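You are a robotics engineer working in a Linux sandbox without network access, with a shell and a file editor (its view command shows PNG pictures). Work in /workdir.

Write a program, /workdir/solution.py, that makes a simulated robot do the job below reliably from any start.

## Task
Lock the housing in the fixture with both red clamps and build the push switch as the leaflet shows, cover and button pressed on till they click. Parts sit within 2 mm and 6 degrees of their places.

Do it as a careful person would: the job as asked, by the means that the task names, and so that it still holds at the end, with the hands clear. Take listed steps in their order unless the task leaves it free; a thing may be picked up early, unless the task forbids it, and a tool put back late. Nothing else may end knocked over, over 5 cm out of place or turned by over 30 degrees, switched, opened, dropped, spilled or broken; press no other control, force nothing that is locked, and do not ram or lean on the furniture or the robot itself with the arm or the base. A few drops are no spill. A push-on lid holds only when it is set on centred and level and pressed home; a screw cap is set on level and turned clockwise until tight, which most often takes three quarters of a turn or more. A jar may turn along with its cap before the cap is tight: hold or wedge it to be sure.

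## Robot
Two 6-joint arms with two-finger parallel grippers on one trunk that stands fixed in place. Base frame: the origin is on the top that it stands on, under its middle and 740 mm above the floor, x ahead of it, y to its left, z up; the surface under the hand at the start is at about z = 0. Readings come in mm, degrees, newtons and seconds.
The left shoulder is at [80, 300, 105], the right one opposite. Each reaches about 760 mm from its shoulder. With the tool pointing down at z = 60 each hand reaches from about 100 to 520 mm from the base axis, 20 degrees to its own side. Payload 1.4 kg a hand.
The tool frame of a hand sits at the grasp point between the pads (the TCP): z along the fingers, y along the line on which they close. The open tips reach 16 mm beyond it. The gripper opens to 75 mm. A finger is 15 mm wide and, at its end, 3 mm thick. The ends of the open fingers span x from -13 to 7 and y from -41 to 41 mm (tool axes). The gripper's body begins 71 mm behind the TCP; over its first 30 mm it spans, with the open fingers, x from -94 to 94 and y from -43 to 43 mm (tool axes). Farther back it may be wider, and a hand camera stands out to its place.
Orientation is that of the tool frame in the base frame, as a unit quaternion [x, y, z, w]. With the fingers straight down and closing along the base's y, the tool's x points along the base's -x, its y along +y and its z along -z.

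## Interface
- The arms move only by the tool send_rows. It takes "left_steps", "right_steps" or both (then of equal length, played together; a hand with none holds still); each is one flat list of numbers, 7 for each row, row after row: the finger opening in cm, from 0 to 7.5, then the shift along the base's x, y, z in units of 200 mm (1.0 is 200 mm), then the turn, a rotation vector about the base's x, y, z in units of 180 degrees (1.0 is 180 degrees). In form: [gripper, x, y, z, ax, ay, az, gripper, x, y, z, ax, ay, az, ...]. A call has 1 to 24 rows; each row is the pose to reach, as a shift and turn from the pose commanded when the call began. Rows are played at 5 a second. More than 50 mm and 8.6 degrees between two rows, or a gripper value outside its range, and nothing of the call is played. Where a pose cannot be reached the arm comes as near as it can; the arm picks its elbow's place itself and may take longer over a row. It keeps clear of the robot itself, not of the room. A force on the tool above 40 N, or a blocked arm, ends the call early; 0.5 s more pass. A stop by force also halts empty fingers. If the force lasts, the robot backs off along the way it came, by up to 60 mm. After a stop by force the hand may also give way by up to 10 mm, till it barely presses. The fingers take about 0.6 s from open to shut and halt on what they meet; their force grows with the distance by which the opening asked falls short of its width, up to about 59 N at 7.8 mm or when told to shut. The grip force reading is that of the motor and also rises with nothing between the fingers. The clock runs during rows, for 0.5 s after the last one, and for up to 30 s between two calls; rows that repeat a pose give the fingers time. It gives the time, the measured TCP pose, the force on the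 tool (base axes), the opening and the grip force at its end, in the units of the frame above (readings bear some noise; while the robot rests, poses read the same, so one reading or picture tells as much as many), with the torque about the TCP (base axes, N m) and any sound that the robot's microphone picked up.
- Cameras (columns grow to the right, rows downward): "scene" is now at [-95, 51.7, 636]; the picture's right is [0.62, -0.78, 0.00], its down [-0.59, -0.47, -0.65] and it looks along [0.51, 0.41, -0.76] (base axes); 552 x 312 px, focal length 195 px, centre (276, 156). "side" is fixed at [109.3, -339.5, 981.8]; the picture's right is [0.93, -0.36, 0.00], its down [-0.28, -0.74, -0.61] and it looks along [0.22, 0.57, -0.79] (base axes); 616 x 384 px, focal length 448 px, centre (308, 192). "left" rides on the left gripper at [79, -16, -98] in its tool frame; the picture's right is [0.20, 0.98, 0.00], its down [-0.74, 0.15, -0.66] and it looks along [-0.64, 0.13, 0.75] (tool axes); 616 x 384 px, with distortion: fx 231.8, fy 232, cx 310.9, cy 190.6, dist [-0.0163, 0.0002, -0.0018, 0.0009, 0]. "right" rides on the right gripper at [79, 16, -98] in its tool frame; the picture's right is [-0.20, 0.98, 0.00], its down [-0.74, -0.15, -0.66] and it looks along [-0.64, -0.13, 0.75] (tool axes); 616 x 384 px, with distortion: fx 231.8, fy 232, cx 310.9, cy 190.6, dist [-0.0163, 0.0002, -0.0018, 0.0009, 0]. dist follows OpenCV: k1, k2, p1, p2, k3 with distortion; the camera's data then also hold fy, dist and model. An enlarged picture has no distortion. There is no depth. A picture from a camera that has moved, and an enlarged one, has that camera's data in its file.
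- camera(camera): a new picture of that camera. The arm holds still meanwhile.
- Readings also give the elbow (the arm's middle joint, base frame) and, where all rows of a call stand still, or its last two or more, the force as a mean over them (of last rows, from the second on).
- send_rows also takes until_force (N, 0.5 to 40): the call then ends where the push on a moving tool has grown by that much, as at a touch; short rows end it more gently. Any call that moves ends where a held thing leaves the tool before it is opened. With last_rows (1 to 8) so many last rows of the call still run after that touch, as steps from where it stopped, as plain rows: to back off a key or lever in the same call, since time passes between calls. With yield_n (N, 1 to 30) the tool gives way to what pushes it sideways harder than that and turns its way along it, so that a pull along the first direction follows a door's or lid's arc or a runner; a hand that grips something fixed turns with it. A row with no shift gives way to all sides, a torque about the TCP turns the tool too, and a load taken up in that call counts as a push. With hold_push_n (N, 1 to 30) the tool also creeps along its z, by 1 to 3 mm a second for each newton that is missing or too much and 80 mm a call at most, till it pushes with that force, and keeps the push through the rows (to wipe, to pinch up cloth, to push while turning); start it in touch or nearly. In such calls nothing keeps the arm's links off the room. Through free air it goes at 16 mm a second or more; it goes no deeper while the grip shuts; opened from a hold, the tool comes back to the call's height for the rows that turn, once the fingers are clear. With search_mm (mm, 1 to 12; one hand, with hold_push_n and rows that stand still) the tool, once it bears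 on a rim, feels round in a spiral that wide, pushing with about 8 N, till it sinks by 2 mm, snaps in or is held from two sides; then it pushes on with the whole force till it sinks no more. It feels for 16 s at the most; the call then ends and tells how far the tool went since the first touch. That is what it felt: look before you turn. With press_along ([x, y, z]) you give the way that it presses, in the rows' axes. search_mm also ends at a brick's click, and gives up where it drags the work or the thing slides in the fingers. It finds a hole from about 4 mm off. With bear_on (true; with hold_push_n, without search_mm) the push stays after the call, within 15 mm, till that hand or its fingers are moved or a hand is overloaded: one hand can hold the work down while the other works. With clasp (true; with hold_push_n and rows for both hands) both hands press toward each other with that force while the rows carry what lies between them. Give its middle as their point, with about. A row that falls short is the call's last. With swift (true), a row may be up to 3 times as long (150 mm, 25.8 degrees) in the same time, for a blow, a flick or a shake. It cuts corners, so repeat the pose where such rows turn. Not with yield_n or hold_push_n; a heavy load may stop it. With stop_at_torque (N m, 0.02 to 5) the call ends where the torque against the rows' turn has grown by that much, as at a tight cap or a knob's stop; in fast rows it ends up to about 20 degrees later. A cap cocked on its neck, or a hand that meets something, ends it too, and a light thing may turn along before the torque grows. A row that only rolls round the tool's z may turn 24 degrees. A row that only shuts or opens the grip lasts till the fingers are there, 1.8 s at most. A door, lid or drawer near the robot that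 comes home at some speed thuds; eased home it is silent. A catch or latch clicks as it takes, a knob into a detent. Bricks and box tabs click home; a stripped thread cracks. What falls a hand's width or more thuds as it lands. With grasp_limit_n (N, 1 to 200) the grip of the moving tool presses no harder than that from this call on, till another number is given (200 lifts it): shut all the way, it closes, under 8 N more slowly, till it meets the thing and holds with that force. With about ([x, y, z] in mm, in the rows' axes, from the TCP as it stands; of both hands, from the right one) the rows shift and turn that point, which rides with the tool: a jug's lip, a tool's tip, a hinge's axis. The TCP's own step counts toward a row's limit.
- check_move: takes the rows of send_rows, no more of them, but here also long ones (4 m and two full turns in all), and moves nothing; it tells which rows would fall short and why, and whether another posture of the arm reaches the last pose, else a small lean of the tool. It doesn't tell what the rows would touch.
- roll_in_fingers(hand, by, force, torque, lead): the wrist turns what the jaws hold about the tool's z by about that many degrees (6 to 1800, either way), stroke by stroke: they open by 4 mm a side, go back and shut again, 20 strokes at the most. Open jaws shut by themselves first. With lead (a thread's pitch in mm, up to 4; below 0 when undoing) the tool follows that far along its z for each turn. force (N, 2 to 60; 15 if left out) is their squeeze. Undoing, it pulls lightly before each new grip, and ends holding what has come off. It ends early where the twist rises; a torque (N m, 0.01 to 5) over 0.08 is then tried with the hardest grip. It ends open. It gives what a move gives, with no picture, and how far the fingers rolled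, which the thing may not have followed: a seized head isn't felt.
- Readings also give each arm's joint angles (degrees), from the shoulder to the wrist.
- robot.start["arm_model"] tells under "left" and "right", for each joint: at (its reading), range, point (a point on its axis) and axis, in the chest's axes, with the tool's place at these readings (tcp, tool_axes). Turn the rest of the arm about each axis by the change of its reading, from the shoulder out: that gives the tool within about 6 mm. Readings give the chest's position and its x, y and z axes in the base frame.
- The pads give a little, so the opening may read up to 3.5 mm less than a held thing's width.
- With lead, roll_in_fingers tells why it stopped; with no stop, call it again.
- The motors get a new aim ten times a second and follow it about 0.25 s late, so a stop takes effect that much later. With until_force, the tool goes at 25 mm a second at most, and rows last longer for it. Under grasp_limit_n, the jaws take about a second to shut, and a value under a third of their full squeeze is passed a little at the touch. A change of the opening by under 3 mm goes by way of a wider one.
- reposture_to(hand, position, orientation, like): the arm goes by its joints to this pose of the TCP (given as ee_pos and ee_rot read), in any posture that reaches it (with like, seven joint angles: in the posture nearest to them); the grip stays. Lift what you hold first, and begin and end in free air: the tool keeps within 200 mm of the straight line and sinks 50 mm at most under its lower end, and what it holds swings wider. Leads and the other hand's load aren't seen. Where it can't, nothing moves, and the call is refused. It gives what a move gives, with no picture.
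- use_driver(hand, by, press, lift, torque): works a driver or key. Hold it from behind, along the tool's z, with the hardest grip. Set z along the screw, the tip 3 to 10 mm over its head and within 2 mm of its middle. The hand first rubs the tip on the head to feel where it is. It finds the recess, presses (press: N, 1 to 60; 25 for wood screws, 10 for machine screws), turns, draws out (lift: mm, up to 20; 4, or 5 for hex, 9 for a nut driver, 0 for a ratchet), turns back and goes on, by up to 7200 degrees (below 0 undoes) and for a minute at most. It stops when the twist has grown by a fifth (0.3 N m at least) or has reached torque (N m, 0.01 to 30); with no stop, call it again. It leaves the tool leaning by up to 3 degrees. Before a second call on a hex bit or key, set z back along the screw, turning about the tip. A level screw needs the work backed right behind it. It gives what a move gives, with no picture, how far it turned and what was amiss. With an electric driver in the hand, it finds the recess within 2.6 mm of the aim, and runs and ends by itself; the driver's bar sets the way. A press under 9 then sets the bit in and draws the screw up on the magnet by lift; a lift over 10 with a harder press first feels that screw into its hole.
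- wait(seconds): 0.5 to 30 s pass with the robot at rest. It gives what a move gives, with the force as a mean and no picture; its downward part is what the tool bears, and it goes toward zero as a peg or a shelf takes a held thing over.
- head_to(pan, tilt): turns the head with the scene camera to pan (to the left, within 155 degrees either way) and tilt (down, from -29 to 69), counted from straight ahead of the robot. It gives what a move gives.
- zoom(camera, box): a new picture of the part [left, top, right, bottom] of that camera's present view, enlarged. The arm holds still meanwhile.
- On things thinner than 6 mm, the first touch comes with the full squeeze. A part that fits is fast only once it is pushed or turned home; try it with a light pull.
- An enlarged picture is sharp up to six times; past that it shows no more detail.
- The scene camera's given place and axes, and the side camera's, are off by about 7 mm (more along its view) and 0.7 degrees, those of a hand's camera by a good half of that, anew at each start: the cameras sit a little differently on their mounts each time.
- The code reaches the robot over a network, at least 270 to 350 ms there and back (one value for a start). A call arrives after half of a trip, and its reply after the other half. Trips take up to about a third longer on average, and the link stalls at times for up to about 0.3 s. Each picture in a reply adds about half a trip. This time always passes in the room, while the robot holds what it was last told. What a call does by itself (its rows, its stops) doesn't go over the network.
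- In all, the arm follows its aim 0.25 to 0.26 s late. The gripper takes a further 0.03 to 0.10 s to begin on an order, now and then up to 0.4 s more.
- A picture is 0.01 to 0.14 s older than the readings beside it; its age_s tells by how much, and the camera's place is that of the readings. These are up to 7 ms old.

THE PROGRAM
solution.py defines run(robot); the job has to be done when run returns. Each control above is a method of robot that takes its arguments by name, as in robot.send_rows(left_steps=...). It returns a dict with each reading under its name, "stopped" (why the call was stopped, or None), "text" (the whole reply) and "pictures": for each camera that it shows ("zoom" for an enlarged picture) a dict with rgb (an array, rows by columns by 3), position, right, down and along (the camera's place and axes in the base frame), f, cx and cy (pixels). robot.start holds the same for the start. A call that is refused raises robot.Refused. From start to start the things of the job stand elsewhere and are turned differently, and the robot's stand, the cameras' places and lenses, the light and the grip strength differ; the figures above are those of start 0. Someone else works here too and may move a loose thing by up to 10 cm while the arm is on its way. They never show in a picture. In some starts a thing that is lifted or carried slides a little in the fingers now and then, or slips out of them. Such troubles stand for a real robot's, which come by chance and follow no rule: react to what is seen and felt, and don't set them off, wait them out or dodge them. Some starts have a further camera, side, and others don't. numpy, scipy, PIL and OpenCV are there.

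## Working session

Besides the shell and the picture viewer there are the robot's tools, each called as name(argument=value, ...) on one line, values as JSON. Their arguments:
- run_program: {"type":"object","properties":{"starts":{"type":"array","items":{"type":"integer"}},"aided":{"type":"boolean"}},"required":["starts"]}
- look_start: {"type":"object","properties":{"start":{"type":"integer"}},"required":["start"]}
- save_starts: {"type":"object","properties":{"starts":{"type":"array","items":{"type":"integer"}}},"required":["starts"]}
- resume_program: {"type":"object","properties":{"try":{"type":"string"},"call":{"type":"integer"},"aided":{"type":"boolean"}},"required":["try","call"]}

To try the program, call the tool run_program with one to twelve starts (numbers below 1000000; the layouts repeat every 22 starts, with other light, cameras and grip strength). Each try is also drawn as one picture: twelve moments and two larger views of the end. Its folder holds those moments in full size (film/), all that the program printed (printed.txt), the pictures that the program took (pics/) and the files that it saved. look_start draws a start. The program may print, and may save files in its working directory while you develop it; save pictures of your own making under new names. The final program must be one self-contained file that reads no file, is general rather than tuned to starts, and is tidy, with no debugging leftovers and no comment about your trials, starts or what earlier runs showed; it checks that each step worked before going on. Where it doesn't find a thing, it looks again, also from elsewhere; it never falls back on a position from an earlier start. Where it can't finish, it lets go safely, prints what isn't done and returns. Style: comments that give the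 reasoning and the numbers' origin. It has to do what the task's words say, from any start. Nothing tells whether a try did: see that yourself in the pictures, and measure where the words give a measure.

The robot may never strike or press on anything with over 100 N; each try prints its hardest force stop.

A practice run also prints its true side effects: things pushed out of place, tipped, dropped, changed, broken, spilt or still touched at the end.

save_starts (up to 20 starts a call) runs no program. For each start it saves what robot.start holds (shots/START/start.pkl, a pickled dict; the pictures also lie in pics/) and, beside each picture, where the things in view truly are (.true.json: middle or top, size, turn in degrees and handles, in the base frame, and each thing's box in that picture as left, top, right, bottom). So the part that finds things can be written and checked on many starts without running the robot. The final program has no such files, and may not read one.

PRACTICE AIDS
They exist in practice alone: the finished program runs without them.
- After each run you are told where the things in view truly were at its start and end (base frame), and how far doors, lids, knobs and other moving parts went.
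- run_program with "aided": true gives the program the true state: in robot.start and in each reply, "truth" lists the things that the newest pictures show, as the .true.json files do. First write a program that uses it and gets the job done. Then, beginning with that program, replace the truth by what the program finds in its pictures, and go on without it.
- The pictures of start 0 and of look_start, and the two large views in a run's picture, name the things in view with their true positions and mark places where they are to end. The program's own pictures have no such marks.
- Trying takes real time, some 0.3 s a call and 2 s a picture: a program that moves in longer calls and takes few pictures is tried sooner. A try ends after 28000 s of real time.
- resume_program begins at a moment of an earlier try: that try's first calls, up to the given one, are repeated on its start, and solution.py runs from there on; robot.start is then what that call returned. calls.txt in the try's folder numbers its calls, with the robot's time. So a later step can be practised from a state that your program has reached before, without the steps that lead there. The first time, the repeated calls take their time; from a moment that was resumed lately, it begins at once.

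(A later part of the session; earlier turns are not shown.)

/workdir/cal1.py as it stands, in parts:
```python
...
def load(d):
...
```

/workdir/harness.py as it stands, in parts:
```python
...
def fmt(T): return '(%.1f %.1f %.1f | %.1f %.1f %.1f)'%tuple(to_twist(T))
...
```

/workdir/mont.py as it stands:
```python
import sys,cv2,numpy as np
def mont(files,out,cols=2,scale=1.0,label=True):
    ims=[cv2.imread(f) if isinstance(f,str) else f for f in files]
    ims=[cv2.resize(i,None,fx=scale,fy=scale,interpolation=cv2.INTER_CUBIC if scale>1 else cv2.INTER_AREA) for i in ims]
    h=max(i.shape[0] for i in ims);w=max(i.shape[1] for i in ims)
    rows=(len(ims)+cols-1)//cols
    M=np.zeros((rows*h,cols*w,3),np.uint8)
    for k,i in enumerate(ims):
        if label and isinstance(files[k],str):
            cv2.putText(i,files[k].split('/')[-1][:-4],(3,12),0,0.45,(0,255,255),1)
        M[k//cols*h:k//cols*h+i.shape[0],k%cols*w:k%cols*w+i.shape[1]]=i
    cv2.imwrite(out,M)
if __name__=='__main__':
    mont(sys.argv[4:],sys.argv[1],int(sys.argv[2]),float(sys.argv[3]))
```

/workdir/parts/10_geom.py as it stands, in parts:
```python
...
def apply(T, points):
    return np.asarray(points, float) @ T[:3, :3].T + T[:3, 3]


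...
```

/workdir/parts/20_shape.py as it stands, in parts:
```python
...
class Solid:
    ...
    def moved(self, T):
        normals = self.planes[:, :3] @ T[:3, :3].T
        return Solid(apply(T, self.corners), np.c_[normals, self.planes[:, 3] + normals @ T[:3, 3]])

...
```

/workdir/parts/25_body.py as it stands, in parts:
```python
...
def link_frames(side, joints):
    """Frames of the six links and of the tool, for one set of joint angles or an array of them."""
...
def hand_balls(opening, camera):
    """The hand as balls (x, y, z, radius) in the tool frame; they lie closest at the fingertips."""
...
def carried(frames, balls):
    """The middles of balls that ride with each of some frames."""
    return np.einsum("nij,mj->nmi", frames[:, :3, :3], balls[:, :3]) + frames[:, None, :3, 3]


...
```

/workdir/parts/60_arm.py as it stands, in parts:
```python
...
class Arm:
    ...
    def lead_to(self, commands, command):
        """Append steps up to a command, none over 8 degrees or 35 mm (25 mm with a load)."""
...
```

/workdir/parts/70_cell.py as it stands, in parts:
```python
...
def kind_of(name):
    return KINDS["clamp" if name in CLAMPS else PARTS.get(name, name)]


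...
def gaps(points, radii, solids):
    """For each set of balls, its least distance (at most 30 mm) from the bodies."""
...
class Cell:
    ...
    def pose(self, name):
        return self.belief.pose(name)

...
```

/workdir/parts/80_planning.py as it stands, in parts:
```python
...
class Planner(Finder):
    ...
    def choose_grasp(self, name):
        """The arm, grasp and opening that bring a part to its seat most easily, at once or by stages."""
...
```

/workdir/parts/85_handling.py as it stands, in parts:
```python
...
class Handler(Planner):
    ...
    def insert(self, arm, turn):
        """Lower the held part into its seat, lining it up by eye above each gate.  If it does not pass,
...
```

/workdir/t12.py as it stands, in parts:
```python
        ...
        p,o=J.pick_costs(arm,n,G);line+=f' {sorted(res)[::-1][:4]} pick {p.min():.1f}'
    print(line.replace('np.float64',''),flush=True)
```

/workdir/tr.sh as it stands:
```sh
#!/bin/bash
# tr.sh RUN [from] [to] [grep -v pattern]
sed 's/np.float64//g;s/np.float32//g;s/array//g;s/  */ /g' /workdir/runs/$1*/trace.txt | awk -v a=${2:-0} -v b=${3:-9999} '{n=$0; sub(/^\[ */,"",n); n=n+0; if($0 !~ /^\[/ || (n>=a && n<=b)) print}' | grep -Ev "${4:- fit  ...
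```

```bash
cd /workdir && for r in 16 10 18; do echo == $r; ./tr.sh 035_start$r 0 600 " fit | route | settle |hints|plates|inspect|FIND|FOUND|entry|down|seen|ADV|deliver|turned|heard: click|clamp |choice lamp|lamp is not" | cut -c1-150; done
```

```text
== 16
[ 55] explore [680. 40. 0.] 0.8062449504298048
[ 58] explore [ 80. 440. 0.] 0.6900802933484014
[ 61] explore [ 620. -140. 0.] 0.6303571914187107
[ 64] explore [500. 240. 0.] 0.547663769721799
[ 68] choice housing 1.1 ('left', '(0.0 0.0 22.9 | 0.0 180.0 0.0)', '(0.0 0.0 0.0 | 0.0 0.0 0.0)', (75.0))
[ 74] closed 55.5 56.0 56.0
[ 96] seat housing (0.1 0.4 0.1 | 0.7 -0.6 -0.1)
[123] choice contact unit 1.3 ('left', '(-0.0 -2.0 32.2 | -122.0 122.0 10.7)', '(0.0 0.0 0.0 | 0.0 0.0 0.0)', (46.0))
[132] closed 25.1 26.0 26.0
[146] seat contact unit (-0.3 0.0 0.3 | -0.4 0.0 -0.1)
[146] choice orange terminal 11.5 ('left', '(-3.9 -0.0 32.5 | 0.0 160.0 0.0)', '(0.0 0.0 0.0 | 0.0 0.0 0.0)', (48.0))
[153] closed 27.8 29.0 29.0
[162] choice orange terminal 1.3 ('left', '(-0.0 -2.0 32.2 | -122.0 122.0 10.7)', '(0.0 0.0 0.0 | 0.0 0.0 0.0)', (42.0))
[167] closed 21.1 22.0 22.0
[179] seat orange terminal (0.4 -0.0 -0.7 | -0.5 0.2 0.2)
[179] choice green terminal 38.9 ('right', '(7.3 -8.7 12.5 | -86.0 -31.3 31.3)', '(0.0 0.0 0.0 | 0.0 0.0 0.0)', (32.0))
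[212] closed 24.3 25.0 25.0
[221] choice green terminal 25.0 ('left', '(-0.0 -8.4 12.5 | 0.0 127.3 127.3)', '(0.0 0.0 0.0 | 0.0 0.0 0.0)', (44.0))
[235] closed 24.2 25.0 25.0
[244] choice green terminal 18.4 ('right', '(0.0 -9.3 18.2 | -90.7 -90.7 -52.4)', '(0.0 0.0 0.0 | 0.0 0.0 0.0)', (42.0))
[255] closed 21.4 22.0 22.0
[265] choice green terminal 1.6 ('left', '(-2.0 -0.0 32.2 | 179.3 -0.0 15.7)', '(0.0 0.0 0.0 | 0.0 0.0 0.0)', (48.0))
[282] closed 28.0 29.0 29.0
[295] seat green terminal (0.1 -0.0 -0.6 | 0.1 -0.0 0.3)
[295] choice first cord grip 12.5 ('left', '(-3.9 0.0 32.0 | 177.3 -0.0 31.3)', '(0.0 0.0 0.0 | 0.0 0.0 0.0)', (28.0))
[304] closed 8.1 9.0 9.0
[313] choice first cord grip 1.3 ('left', '(-0.0 -2.0 31.7 | -122.0 122.0 10.7)', '(0.0 0.0 0.0 | 0.0 0.0 0.0)', (42.0))
[321] closed 20.9 22.0 22.0
[334] seat first cord grip (0.2 0.1 0.4 | -0.1 0.2 0.4)
[334] choice second cord grip 10.1 ('left', '(0.0 -0.0 30.9 | 0.0 180.0 0.0)', '(0.0 0.0 0.0 | 0.0 0.0 0.0)', (28.0))
[342] closed 8.1 9.0 9.0
[351] choice second cord grip 1.3 ('left', '(0.0 2.0 31.7 | 122.0 122.0 -10.7)', '(0.0 0.0 0.0 | 0.0 0.0 0.0)', (42.0))
[358] closed 21.0 22.0 22.0
[378] seat second cord grip (0.1 0.0 0.0 | -0.1 0.2 179.9)
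[433] closed 10.6 11.6 23.383269278075012
[460] seat lamp (-0.4 0.0 -1.3 | 0.6 -0.3 -45.0)
[460] choice cover 1.6 ('left', '(-2.0 0.0 22.2 | 0.0 170.0 0.0)', '(0.0 0.0 0.0 | 0.0 0.0 0.0)', (75.0))
[467] closed 55.6 56.0 56.0
[496] TEXT send_rows None heard: snap
[500] seat cover (-0.2 0.1 -0.3 | -0.0 -0.4 -0.1)
[500] choice button 3.9 ('left', '(-2.9 4.9 20.3 | 76.4 132.3 -20.5)', '(0.0 0.0 0.0 | 0.0 0.0 0.0)', (44.0))
[510] closed 22.9 24.0 24.0
[525] TEXT send_rows None heard: snap
[529] seat button (-0.0 0.0 -0.1 | 1.0 -1.6 180.0)
[530] END clock 1393.3
== 10
[ 44] choice housing 12.6 ('left', '(-18.0 -3.1 29.5 | 116.4 116.4 -20.5)', '(0.0 0.0 0.0 | 0.0 0.0 0.0)', (30.0))
[ 49] SETBACK the housing is not where it was 
[ 51] choice housing 14.2 ('left', '(18.0 -3.1 29.5 | 116.4 116.4 -20.5)', '(0.0 0.0 0.0 | 0.0 0.0 0.0)', (30.0))
[ 64] closed 8.2 9.2 9.2
[ 73] choice housing 1.4 ('left', '(0.0 0.0 22.9 | 180.0 -0.0 0.0)', '(0.0 0.0 0.0 | 0.0 0.0 0.0)', (75.0))
[ 84] closed 55.7 56.0 56.0
[ 98] seat housing (0.3 -0.5 -0.6 | -0.4 0.3 0.2)
[123] choice contact unit 14.7 ('left', '(0.0 7.3 31.7 | 104.1 104.1 -37.9)', '(0.0 0.0 0.0 | 0.0 0.0 0.0)', (46.0))
[133] closed 24.9 26.0 26.0
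[142] choice contact unit 1.3 ('left', '(2.0 -0.0 32.2 | -179.3 0.0 15.7)', '(0.0 0.0 0.0 | 0.0 0.0 0.0)', (48.0))
[148] closed 28.4 29.0 29.0
[163] seat contact unit (-0.0 0.2 -0.3 | -0.2 0.3 0.1)
[163] choice orange terminal inf False
[163] stroke orange terminal 1.6007774944199236 ('left', '(803.6 407.5 32.1 | -80.7 83.8 -47.1)', ([ 12., 82., -64., -86., -4., 78.]), ([-105., 0., 0.
[169] raked (3.9 16.8 6.4 | -1.0 0.2 -0.1) -3.4
[172] choice orange terminal inf False
[172] stroke orange terminal -4.472144293251745 ('left', '(762.7 403.7 32.2 | -91.1 94.4 -39.3)', ([ 13., 71., -55., -70., -4., 77.]), ([-105., 0., 0.
[178] raked (1.8 -1.6 7.1 | 0.9 0.2 -0.4) -0.3
[181] choice orange terminal 20.1 ('left', '(8.7 -0.0 19.8 | -0.0 -130.0 -0.0)', '(-0.5 3.0 0.4 | 15.4 0.0 18.4)', (62.0))
[191] closed 34.9 29.0 42.42994052408022
[200] choice orange terminal 1.4 ('left', '(2.0 -0.0 32.2 | -179.3 0.0 15.7)', '(0.0 0.0 0.0 | 0.0 0.0 0.0)', (48.0))
[209] closed 28.0 29.0 29.0
[224] seat orange terminal (-0.1 0.4 -0.4 | 0.1 -0.1 0.1)
[224] choice green terminal 1.3 ('left', '(-0.0 -0.0 31.4 | 180.0 -0.0 0.0)', '(0.0 0.0 0.0 | 0.0 0.0 0.0)', (48.0))
[234] closed 28.0 29.0 29.0
[255] seat green terminal (0.0 -0.2 0.1 | 0.3 -0.4 0.7)
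[255] choice first cord grip 1.5 ('left', '(0.0 2.0 31.7 | 122.0 122.0 -10.7)', '(0.0 0.0 0.0 | 0.0 0.0 0.0)', (42.0))
[265] closed 20.7 22.0 22.0
[282] seat first cord grip (-0.1 -0.0 0.5 | 0.3 0.1 -179.9)
[282] choice second cord grip 1.9 ('left', '(0.0 2.0 31.7 | 122.0 122.0 -10.7)', '(0.0 0.0 0.0 | 0.0 0.0 0.0)', (42.0))
[290] closed 20.9 22.0 22.0
[302] seat second cord grip (-0.2 -0.0 0.7 | 0.4 -0.2 -180.0)
[308] closed 10.6 11.6 11.6
[328] seat lamp (-0.5 -0.1 -0.5 | -0.1 -0.6 90.0)
[328] choice cover 9.4 ('left', '(0.0 0.0 21.4 | 0.0 180.0 0.0)', '(0.0 0.0 0.0 | 0.0 0.0 12.0)', (70.0))
[335] closed 55.8 56.0 62.35243079252216
[344] choice cover 1.5 ('left', '(2.0 -0.0 22.2 | -179.3 0.0 15.7)', '(0.0 0.0 0.0 | 0.0 0.0 0.0)', (75.0))
[350] closed 55.6 56.0 56.0
[365] TEXT send_rows None heard: snap
[369] seat cover (0.0 -0.1 -0.1 | 0.1 -0.0 -0.0)
[369] choice button 2.1 ('left', '(1.9 3.4 20.5 | 145.6 84.0 -25.7)', '(0.0 0.0 0.0 | 0.0 0.0 0.0)', (44.0))
[385] closed 22.7 24.0 24.0
[395] TEXT send_rows None heard: snap
[395] push 6 (0.6 -9.2 117.1 | -131.3 100.9 25.1) 11.3 ['heard: snap']
[399] seat button (-0.3 0.4 0.5 | 0.3 1.5 -135.1)
[400] END clock 979.9
== 18
[ 55] choice housing 5.4 ('right', '(-18.0 -7.0 28.4 | 127.3 -127.3 -0.0)', '(0.0 0.0 0.0 | 0.0 0.0 0.0)', (30.0))
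[ 61] closed 8.7 9.2 9.2
[ 74] seat housing (0.2 -0.0 -0.1 | 0.2 -0.3 0.1)
[ 97] choice contact unit 1.2 ('right', '(-0.0 -0.0 31.4 | 0.0 180.0 0.0)', '(0.0 0.0 0.0 | 0.0 0.0 0.0)', (48.0))
[103] closed 28.3 29.0 29.0
[123] seat contact unit (0.0 -0.2 0.2 | -0.0 -0.4 0.0)
[123] choice orange terminal 1.2 ('right', '(-0.0 -0.0 31.4 | 0.0 180.0 0.0)', '(0.0 0.0 0.0 | 0.0 0.0 0.0)', (48.0))
[129] closed 28.0 29.0 29.0
[154] seat orange terminal (-0.1 -0.2 -0.6 | 0.0 0.1 -0.2)
[154] choice green terminal 2.6 ('right', '(-0.0 -0.0 31.4 | 127.3 -127.3 -0.0)', '(0.0 0.0 0.0 | 0.0 0.0 0.0)', (42.0))
[162] closed 21.3 22.0 22.0
[177] seat green terminal (-0.1 -0.0 -0.9 | 0.0 0.1 0.0)
[177] choice first cord grip 16.6 ('right', '(0.0 8.7 30.0 | 97.5 97.5 -45.5)', '(-0.1 -1.8 0.1 | -9.2 0.0 -7.7)', (48.0))
[200] closed 21.2 22.0 27.592850567111174
[209] choice first cord grip 1.6 ('right', '(0.0 2.0 31.7 | 122.0 122.0 -10.7)', '(0.0 0.0 0.0 | 0.0 0.0 0.0)', (42.0))
[216] closed 20.6 22.0 22.0
[233] seat first cord grip (-0.1 0.1 1.2 | -0.1 -0.3 179.5)
[233] choice second cord grip 1.5 ('right', '(-0.0 -2.0 31.7 | -122.0 122.0 10.7)', '(0.0 0.0 0.0 | 0.0 0.0 0.0)', (42.0))
[277] SETBACK the fingers did not close on the second cord grip 
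[277] choice second cord grip 2.2 ('right', '(0.0 2.0 31.7 | 122.0 122.0 -10.7)', '(0.0 0.0 0.0 | 0.0 0.0 0.0)', (42.0))
[288] closed 21.1 22.0 22.0
[301] seat second cord grip (0.3 -0.0 0.1 | 0.0 0.0 179.9)
[313] closed 10.5 11.6 11.6
[331] seat lamp (0.2 0.2 -0.8 | -0.3 -0.2 -0.0)
[331] choice cover inf False
[331] stroke cover -3.884426492597185 ('right', '(788.3 -418.9 27.4 | -72.1 102.5 -54.2)', ([ -5., 78., -59., -81., -5., 78.]), ([-98.67, 35.91, 0. ])
[338] raked (-1.2 1.5 4.2 | 1.4 -0.3 -0.2) -1.8
[341] choice cover 15.1 ('right', '(43.3 -0.0 21.7 | -169.1 0.0 61.6)', '(0.0 0.0 0.0 | 0.0 0.0 0.0)', (75.0))
[352] closed 55.4 56.0 56.0
[361] choice cover 1.2 ('right', '(0.0 0.0 21.4 | 180.0 -0.0 0.0)', '(0.0 0.0 0.0 | 0.0 0.0 0.0)', (75.0))
[369] closed 55.8 56.0 56.0
[399] TEXT send_rows None heard: snap
[403] seat cover (0.1 0.0 -0.2 | 0.0 0.4 -0.1)
[403] choice button 1.2 ('right', '(-1.7 1.0 20.2 | 44.1 164.5 -3.9)', '(0.0 0.0 0.0 | 0.0 0.0 0.0)', (44.0))
[410] closed 22.5 24.0 24.0
[425] TEXT send_rows None heard: snap
[429] seat button (-0.2 0.2 -0.1 | 0.3 -1.1 89.9)
[430] END clock 1021.8
```

```bash
cd /workdir && ./tr.sh 035_start18 233 290 "hints" | cut -c1-170; ./tr.sh 035_start8 165 226 "hints|ADV" | cut -c1-200 | head -50; python3 mont.py v/a.png 3 0.5 runs/035_start21/fits/{264,267,274,295}.jpg runs/035_start20/fits/{432,435}.jpg
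```

```text
[233] fit fixture sup 0.53 mer 0.52 L3907 f625 off (0.0 -0.1 0.8 | -0.3 0.0 0.2) sig 1.9 0.5 1.4s
[233] fit housing sup 0.45 mer 0.39 L3878 f625 off (0.1 0.5 -0.6 | 0.1 -0.5 -0.6) sig 0.4 0.2 0.7s
[233] fit first cord grip sup 0.73 mer 0.72 L472 f625 off (0.1 -0.1 1.1 | -0.2 0.1 -0.5) sig 2.1 1.2 0.3s
[233] seat first cord grip (-0.1 0.1 1.2 | -0.1 -0.3 179.5)
[233] ADVANCE second cord grip clock 580.7
[233] choice second cord grip 1.5 ('right', '(-0.0 -2.0 31.7 | -122.0 122.0 10.7)', '(0.0 0.0 0.0 | 0.0 0.0 0.0)', (42.0))
[233] route right [ 41. 29. -6. -24. 10. 82.] 1 0.1s
[235] fit second cord grip sup 0.73 mer 0.73 L1274 f1386 off (1.2 2.6 -0.6 | -0.1 -0.4 0.6) sig 4.1 1.1 1.9s
[247] settle (-16.2 -28.3 23.7 | 3.6 -3.0 -3.5) -> (-14.8 -28.8 22.8 | 4.0 -3.8 -2.0) in 12
[249] fit second cord grip sup 0.70 mer 0.70 L1297 f1386 off (0.4 1.4 -1.6 | 0.1 0.1 0.1) sig 2.1 0.5 1.0s
[261] settle (-15.9 -30.0 40.9 | 3.1 -4.6 -1.3) -> (-15.9 -30.1 41.1 | 2.6 -5.1 -1.1) in 12
[262] fit second cord grip sup 0.72 mer 0.71 L1291 f1386 off (0.2 1.0 -1.4 | 0.1 0.0 0.0) sig 1.7 0.4 0.8s
[274] settle (-15.9 -29.9 41.5 | 2.6 -5.1 -0.9) -> (-16.1 -30.2 41.2 | 2.7 -5.3 -0.9) in 12
[277] SETBACK the fingers did not close on the second cord grip 
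[277] ADVANCE second cord grip clock 679.7
[277] choice second cord grip 2.2 ('right', '(0.0 2.0 31.7 | 122.0 122.0 -10.7)', '(0.0 0.0 0.0 | 0.0 0.0 0.0)', (42.0))
[277] route right [ 39. 30. -8. -22. -10. -94.] 3 0.3s
[280] fit second cord grip sup 0.58 mer 0.57 L1829 f1389 off (0.7 2.8 0.3 | 1.1 -0.3 -0.0) sig 3.7 1.0 1.2s
[282] settle (-0.6 1.1 -7.7 | -0.8 0.9 0.5) -> (1.1 0.3 1.5 | 0.7 0.7 0.2) in 2
[284] fit second cord grip sup 0.68 mer 0.67 L1938 f1391 off (-0.0 0.8 0.5 | 0.2 -0.1 -0.1) sig 2.0 0.5 1.4s
[286] settle (-3.8 -0.2 -3.0 | -0.1 -0.4 0.7) -> (0.6 0.3 -1.5 | 0.3 0.4 0.8) in 2
[287] fit second cord grip sup 0.62 mer 0.61 L1948 f1389 off (0.3 0.1 1.3 | 0.1 -0.1 -0.1) sig 1.4 0.4 0.5s
[287] settle (0.2 -0.2 -1.5 | 0.3 0.4 0.9) -> (0.2 -0.2 -1.5 | 0.3 0.4 0.9) in 0
[288] closed 21.1 22.0 22.0
[290] fit second cord grip sup 0.61 mer 0.60 L1574 f1389 off (-0.0 0.6 -0.0 | 0.0 0.1 -0.7) sig 1.7 2.7 0.6s
[290] ADVANCE second cord grip clock 704.7
[290] deliver second cord grip 1.0955707224155606 inf False
[290] route right [ 19. 17. -9. -17. 4. 26.] 2 0.1s
[165] fit fixture sup 0.73 mer 0.71 L2354 f463 off (0.8 -3.3 -0.2 | -0.4 -0.4 1.1) sig 3.9 0.9 2.4s
[165] fit housing sup 0.56 mer 0.55 L2373 f463 off (0.2 0.1 0.5 | 0.3 -0.3 0.1) sig 0.8 0.5 0.2s
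[165] fit right clamp sup 0.70 mer 0.69 L796 f463 off (-0.2 -0.2 0.0 | 0.3 0.1 0.1) sig 0.7 4.0 0.3s
[165] clamp right clamp 89.96594233041856
[165] choice contact unit 16.4 ('left', '(1.9 -3.4 46.5 | -81.0 -140.4 -14.3)', '(0.0 0.0 0.0 | 0.0 0.0 0.0)', (20.0))
[165] route left [ 66. -8. 42. -15. -3. 9.] 3 1.0s
[168] fit contact unit sup 0.64 mer 0.64 L1467 f1005 off (0.5 -0.2 0.5 | -0.0 -0.2 0.1) sig 4.4 1.1 0.7s
[169] settle (-0.4 -0.6 -0.9 | -0.4 0.3 0.5) -> (0.6 0.1 0.5 | -0.3 0.1 0.3) in 1
[170] fit contact unit sup 0.61 mer 0.59 L1709 f1171 off (1.2 0.0 0.2 | -0.0 -0.2 0.2) sig 1.4 0.4 0.8s
[170] settle (0.1 0.3 0.1 | -0.1 -0.0 0.1) -> (0.1 0.3 0.1 | -0.1 -0.0 0.1) in 0
[171] TEXT send_rows None left hand out of reach, approached as far as the arm can: row 2 (row 2: the arm would meet the robot's body; short by 8.0 mm and 0.0 degrees)
[171] SETBACK the left arm reports: out of reach 
[172] choice contact unit 19.5 ('left', '(1.7 -1.0 46.2 | -44.1 -164.5 -3.9)', '(0.0 0.0 0.0 | 0.0 0.0 0.0)', (20.0))
[173] route left [ 78. -23. 49. -17. -4. 27.] 1 10.8s
[175] fit contact unit sup 0.64 mer 0.63 L1803 f1174 off (1.4 -2.3 -0.2 | -0.3 -0.1 0.0) sig 3.3 0.8 1.0s
[187] settle (-3.4 -3.4 5.0 | 0.6 0.0 -0.5) -> (-3.0 -2.8 4.6 | 0.6 -0.5 0.1) in 12
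[188] fit contact unit sup 0.60 mer 0.60 L1956 f1281 off (-0.2 -0.1 -0.2 | 0.1 0.0 -0.2) sig 1.5 0.4 1.2s
[200] settle (-3.2 -3.3 4.7 | 0.6 -0.5 0.2) -> (-3.0 -3.0 4.5 | 0.5 -0.5 0.2) in 12
[201] fit contact unit sup 0.58 mer 0.58 L2013 f1317 off (0.2 -0.1 0.0 | 0.1 -0.0 -0.1) sig 1.0 0.3 0.9s
[213] settle (-3.3 -3.2 4.5 | 0.5 -0.5 0.2) -> (-3.1 -3.0 4.5 | 0.5 -0.5 0.2) in 12
[214] TEXT send_rows None left hand out of reach, approached as far as the arm can: row 3 (row 3: the arm would meet the robot's body; short by 3.0 mm and 0.0 degrees)
[214] SETBACK the left arm reports: out of reach 
[215] choice contact unit 21.0 ('left', '(1.9 -3.4 46.5 | -81.0 -140.4 -14.3)', '(0.0 0.0 0.0 | 0.0 0.0 0.0)', (20.0))
[216] route left [ 66. -7. 42. -15. -3. 9.] 1 8.9s
[218] fit contact unit sup 0.62 mer 0.62 L1634 f1082 off (0.8 0.9 0.2 | -0.1 -0.3 0.3) sig 3.1 0.8 2.0s
[219] TEXT send_rows None left hand out of reach, approached as far as the arm can: row 1 (row 1: the arm would meet the robot's body; short by 5.0 mm and 1.0 degrees)
[219] SETBACK the left arm reports: out of reach 
[220] choice contact unit 21.7 ('left', '(-1.7 -1.0 45.5 | -44.1 164.5 3.9)', '(0.5 -1.9 0.2 | -9.7 -1.3 13.9)', (34.0))
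[221] route left [ 61. -27. 48. -8. 10. 92.] 2 11.0s
[223] fit contact unit sup 0.59 mer 0.58 L1941 f1099 off (0.9 1.7 0.8 | 0.2 -0.1 -0.0) sig 3.7 1.0 1.4s
[223] settle (-0.8 -0.2 -0.4 | 0.3 0.1 0.1) -> (-0.8 -0.2 -0.4 | 0.3 0.1 0.1) in 0
[224] TEXT send_rows None left hand out of reach, approached as far as the arm can: row 1 (row 1: the arm would meet the robot's body; short by 6.0 mm and 2.0 degrees)
[224] SETBACK the left arm reports: out of reach 
[224] SETBACK a move is beyond the left arm's joints 
[224] SETBACK a move is beyond the left arm's joints 
[224] SETBACK a move is beyond the left arm's joints 
[224] SETBACK a move is beyond the left arm's joints 
[224] SETBACK a move is beyond the left arm's joints 
[224] SETBACK a move is beyond the left arm's joints 
[224] SETBACK a move is beyond the left arm's joints 
[224] SETBACK a move is beyond the left arm's joints 
[224] SETBACK a move is beyond the left arm's joints 
[224] SETBACK a move is beyond the left arm's joints 
[224] SETBACK a move is beyond the left arm's joints 
[224] SETBACK a move is beyond the left arm's joints 
[224] SETBACK a move is beyond the left arm's joints 
[224] SETBACK a move is beyond the left arm's joints 
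[224] SETBACK a move is beyond the left arm's joints 
[224] SETBACK a move is beyond the left arm's joints 
[224] SETBACK a move is beyond the left arm's joints 
```

View /workdir/v/a.png

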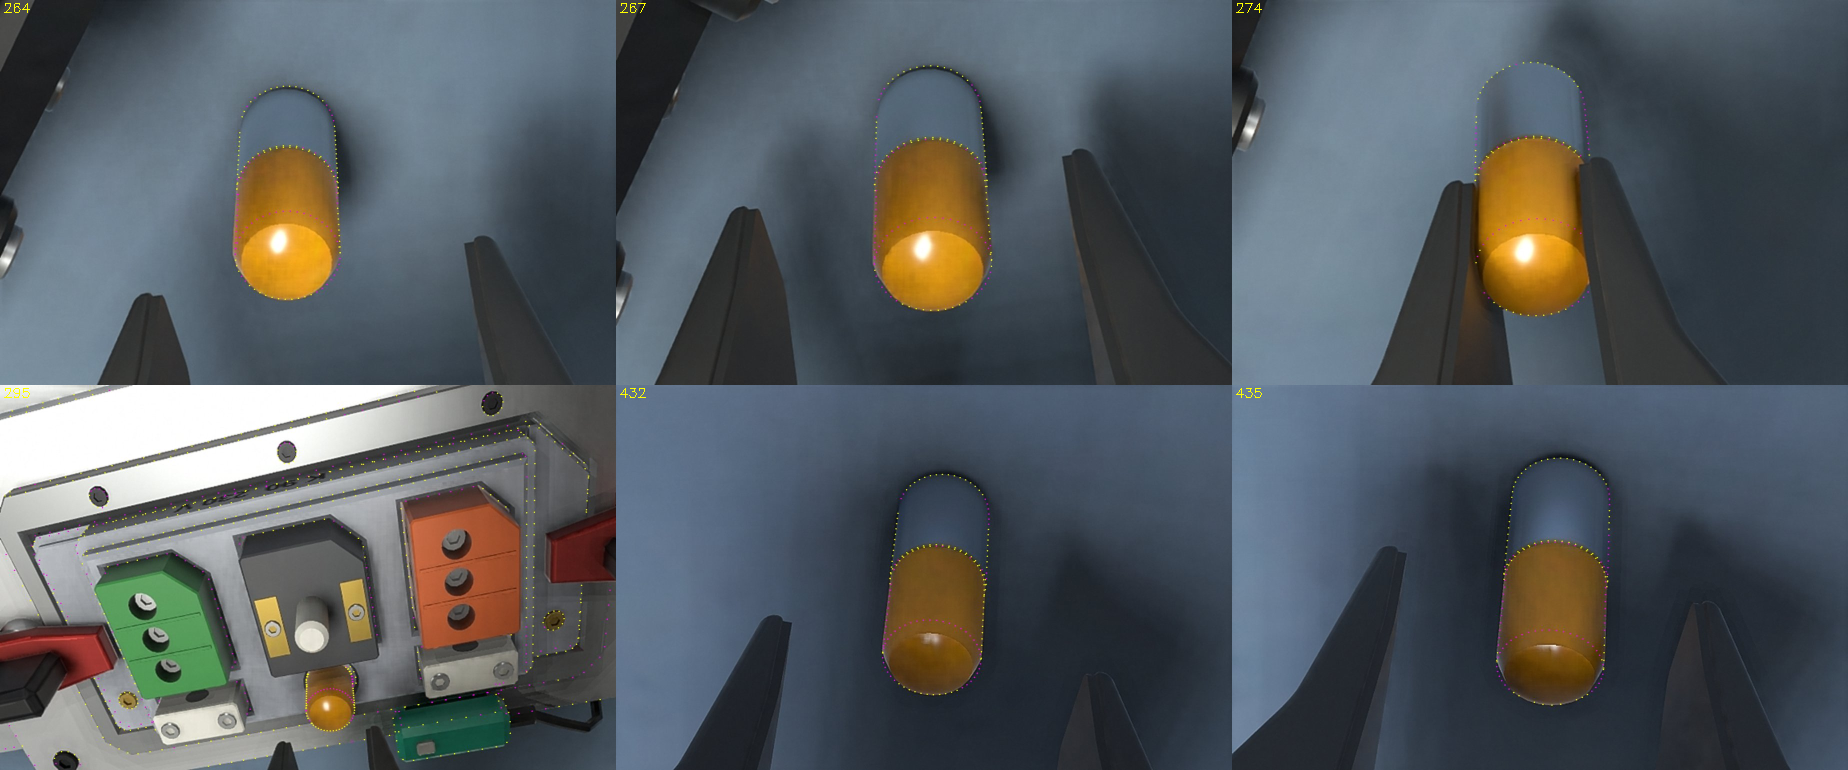

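```bash
cd /workdir && ls runs/035_start18/film | head -20; grep -E "^(233|234|235|236|247|277) " runs/035_start18/calls.txt; ls runs/035_start18/pics | awk -F_ '$1>230 && $1<282' | head; cat > v/q.py <<'EOF'
import sys;sys.path.insert(0,'/workdir')
from harness import *
lib.say=print
J=pickle.load(open('runs/035_start18/cp_233.pkl','rb'));K=pickle.load(open('runs/035_start18/cp_277.pkl','rb'))
arm=J.arms['right'];print(arm.joints,fmt(arm.T));print(K.arms['right'].joints,K.arms['right'].command,fmt(K.arms['right'].T))
name='second cord grip';_,g,op=J.choose_grasp(name)
cmds=[arm.joints];arm.lead_to(cmds,np.array([ 41., 29., -6., -24., 10., 82.]));cmds.append(K.arms['right'].joints)
for i,q in enumerate(cmds):
    B=hand_balls(op,arm.mount);F=link_frames(arm.side,q[None]);pts=np.concatenate([carried(F[-1],B),carried(F[2],FOREARM_BALLS)],1);rad=np.r_[B[:,3],FOREARM_BALLS[:,3]]
    d={m:gaps(pts,rad,[x.moved(J.pose(m)) for x in kind_of(m).shape.solids]).min().round() for m in J.known}
    print(i,np.round(q),np.round(apply(inv(J.pose('fixture')),F[-1][0,:3,3])),{k:v for k,v in d.items() if v<30})
EOF
python3 v/q.py | sed 's/np.float64//g'
```

```text
00_0s.png
01_47s.png
02_105s.png
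03_159s.png
04_213s.png
05_269s.png
06_341s.png
07_427s.png
08_536s.png
09_664s.png
10_830s.png
11_1022s.png
233 581.0 s zoom
234 587.9 s send_rows
235 588.2 s zoom
236 591.2 s send_rows
247 612.0 s send_rows
277 679.7 s send_rows
231_zoom.json
231_zoom.png
238_zoom.json
238_zoom.png
241_zoom.json
241_zoom.png
243_zoom.json
243_zoom.png
245_zoom.json
245_zoom.png
[ 29.31  10.11   2.21 -22.56   2.94  14.93] (341.0 -146.6 127.6 | -64.9 157.3 6.5)
[ 41.73  25.56  -9.7  -13.64   5.13  81.59] [ 41.23  24.58 -10.85 -13.41   6.07  80.43] (355.6 -75.6 91.4 | 157.6 -85.4 -8.8)
choice second cord grip 1.5 ('right', '(-0.0 -2.0 31.7 | -122.0 122.0 10.7)', '(0.0 0.0 0.0 | 0.0 0.0 0.0)', (42.0))
0 [ 29.  10.   2. -23.   3.  15.] [-36.  13. 127.] {'housing': (27.0), 'first cord grip': (19.0), 'orange terminal': (19.0), 'contact unit': (16.0), 'left clamp': (16.0)}
1 [ 30.  12.   1. -23.   4.  22.] [-38.  20. 120.] {'fixture': (28.0), 'housing': (20.0), 'first cord grip': (13.0), 'orange terminal': (18.0), 'contact unit': (17.0), 'left clamp': (13.0)}
2 [ 32.  14.   1. -23.   4.  28.] [-40.  28. 114.] {'fixture': (20.0), 'housing': (14.0), 'first cord grip': (10.0), 'orange terminal': (19.0), 'contact unit': (23.0), 'left clamp': (13.0)}
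3 [ 33.  16.  -0. -23.   5.  35.] [-43.  36. 107.] {'fixture': (12.0), 'housing': (14.0), 'first cord grip': (15.0), 'orange terminal': (23.0), 'left clamp': (16.0)}
4 [ 34.  18.  -1. -23.   6.  42.] [-46.  44. 100.] {'fixture': (5.0), 'housing': (12.0), 'first cord grip': (17.0), 'orange terminal': (27.0), 'left clamp': (19.0)}
5 [ 35.  20.  -2. -23.   6.  48.] [-51.  53.  92.] {'fixture': (7.0), 'housing': (10.0), 'first cord grip': (21.0), 'left clamp': (23.0)}
6 [ 36.  21.  -3. -23.   7.  55.] [-55.  62.  84.] {'fixture': (5.0), 'housing': (14.0), 'first cord grip': (26.0), 'left clamp': (24.0)}
7 [ 37.  23.  -4. -24.   8.  62.] [-61.  72.  76.] {'fixture': (-2.0), 'housing': (19.0), 'first cord grip': (29.0), 'left clamp': (26.0)}
8 [ 39.  25.  -4. -24.   9.  69.] [-68.  81.  68.] {'fixture': (4.0), 'housing': (24.0), 'contact unit': (28.0), 'left clamp': (28.0)}
9 [ 40.  27.  -5. -24.   9.  75.] [-75.  90.  59.] {'fixture': (10.0), 'housing': (29.0), 'left clamp': (28.0), 'second cord grip': (21.0)}
10 [ 41.  29.  -6. -24.  10.  82.] [-83.  99.  50.] {'fixture': (14.0), 'second cord grip': (12.0)}
11 [ 42.  26. -10. -14.   5.  82.] [-76.  74.  91.] {'fixture': (14.0), 'housing': (23.0)}
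```

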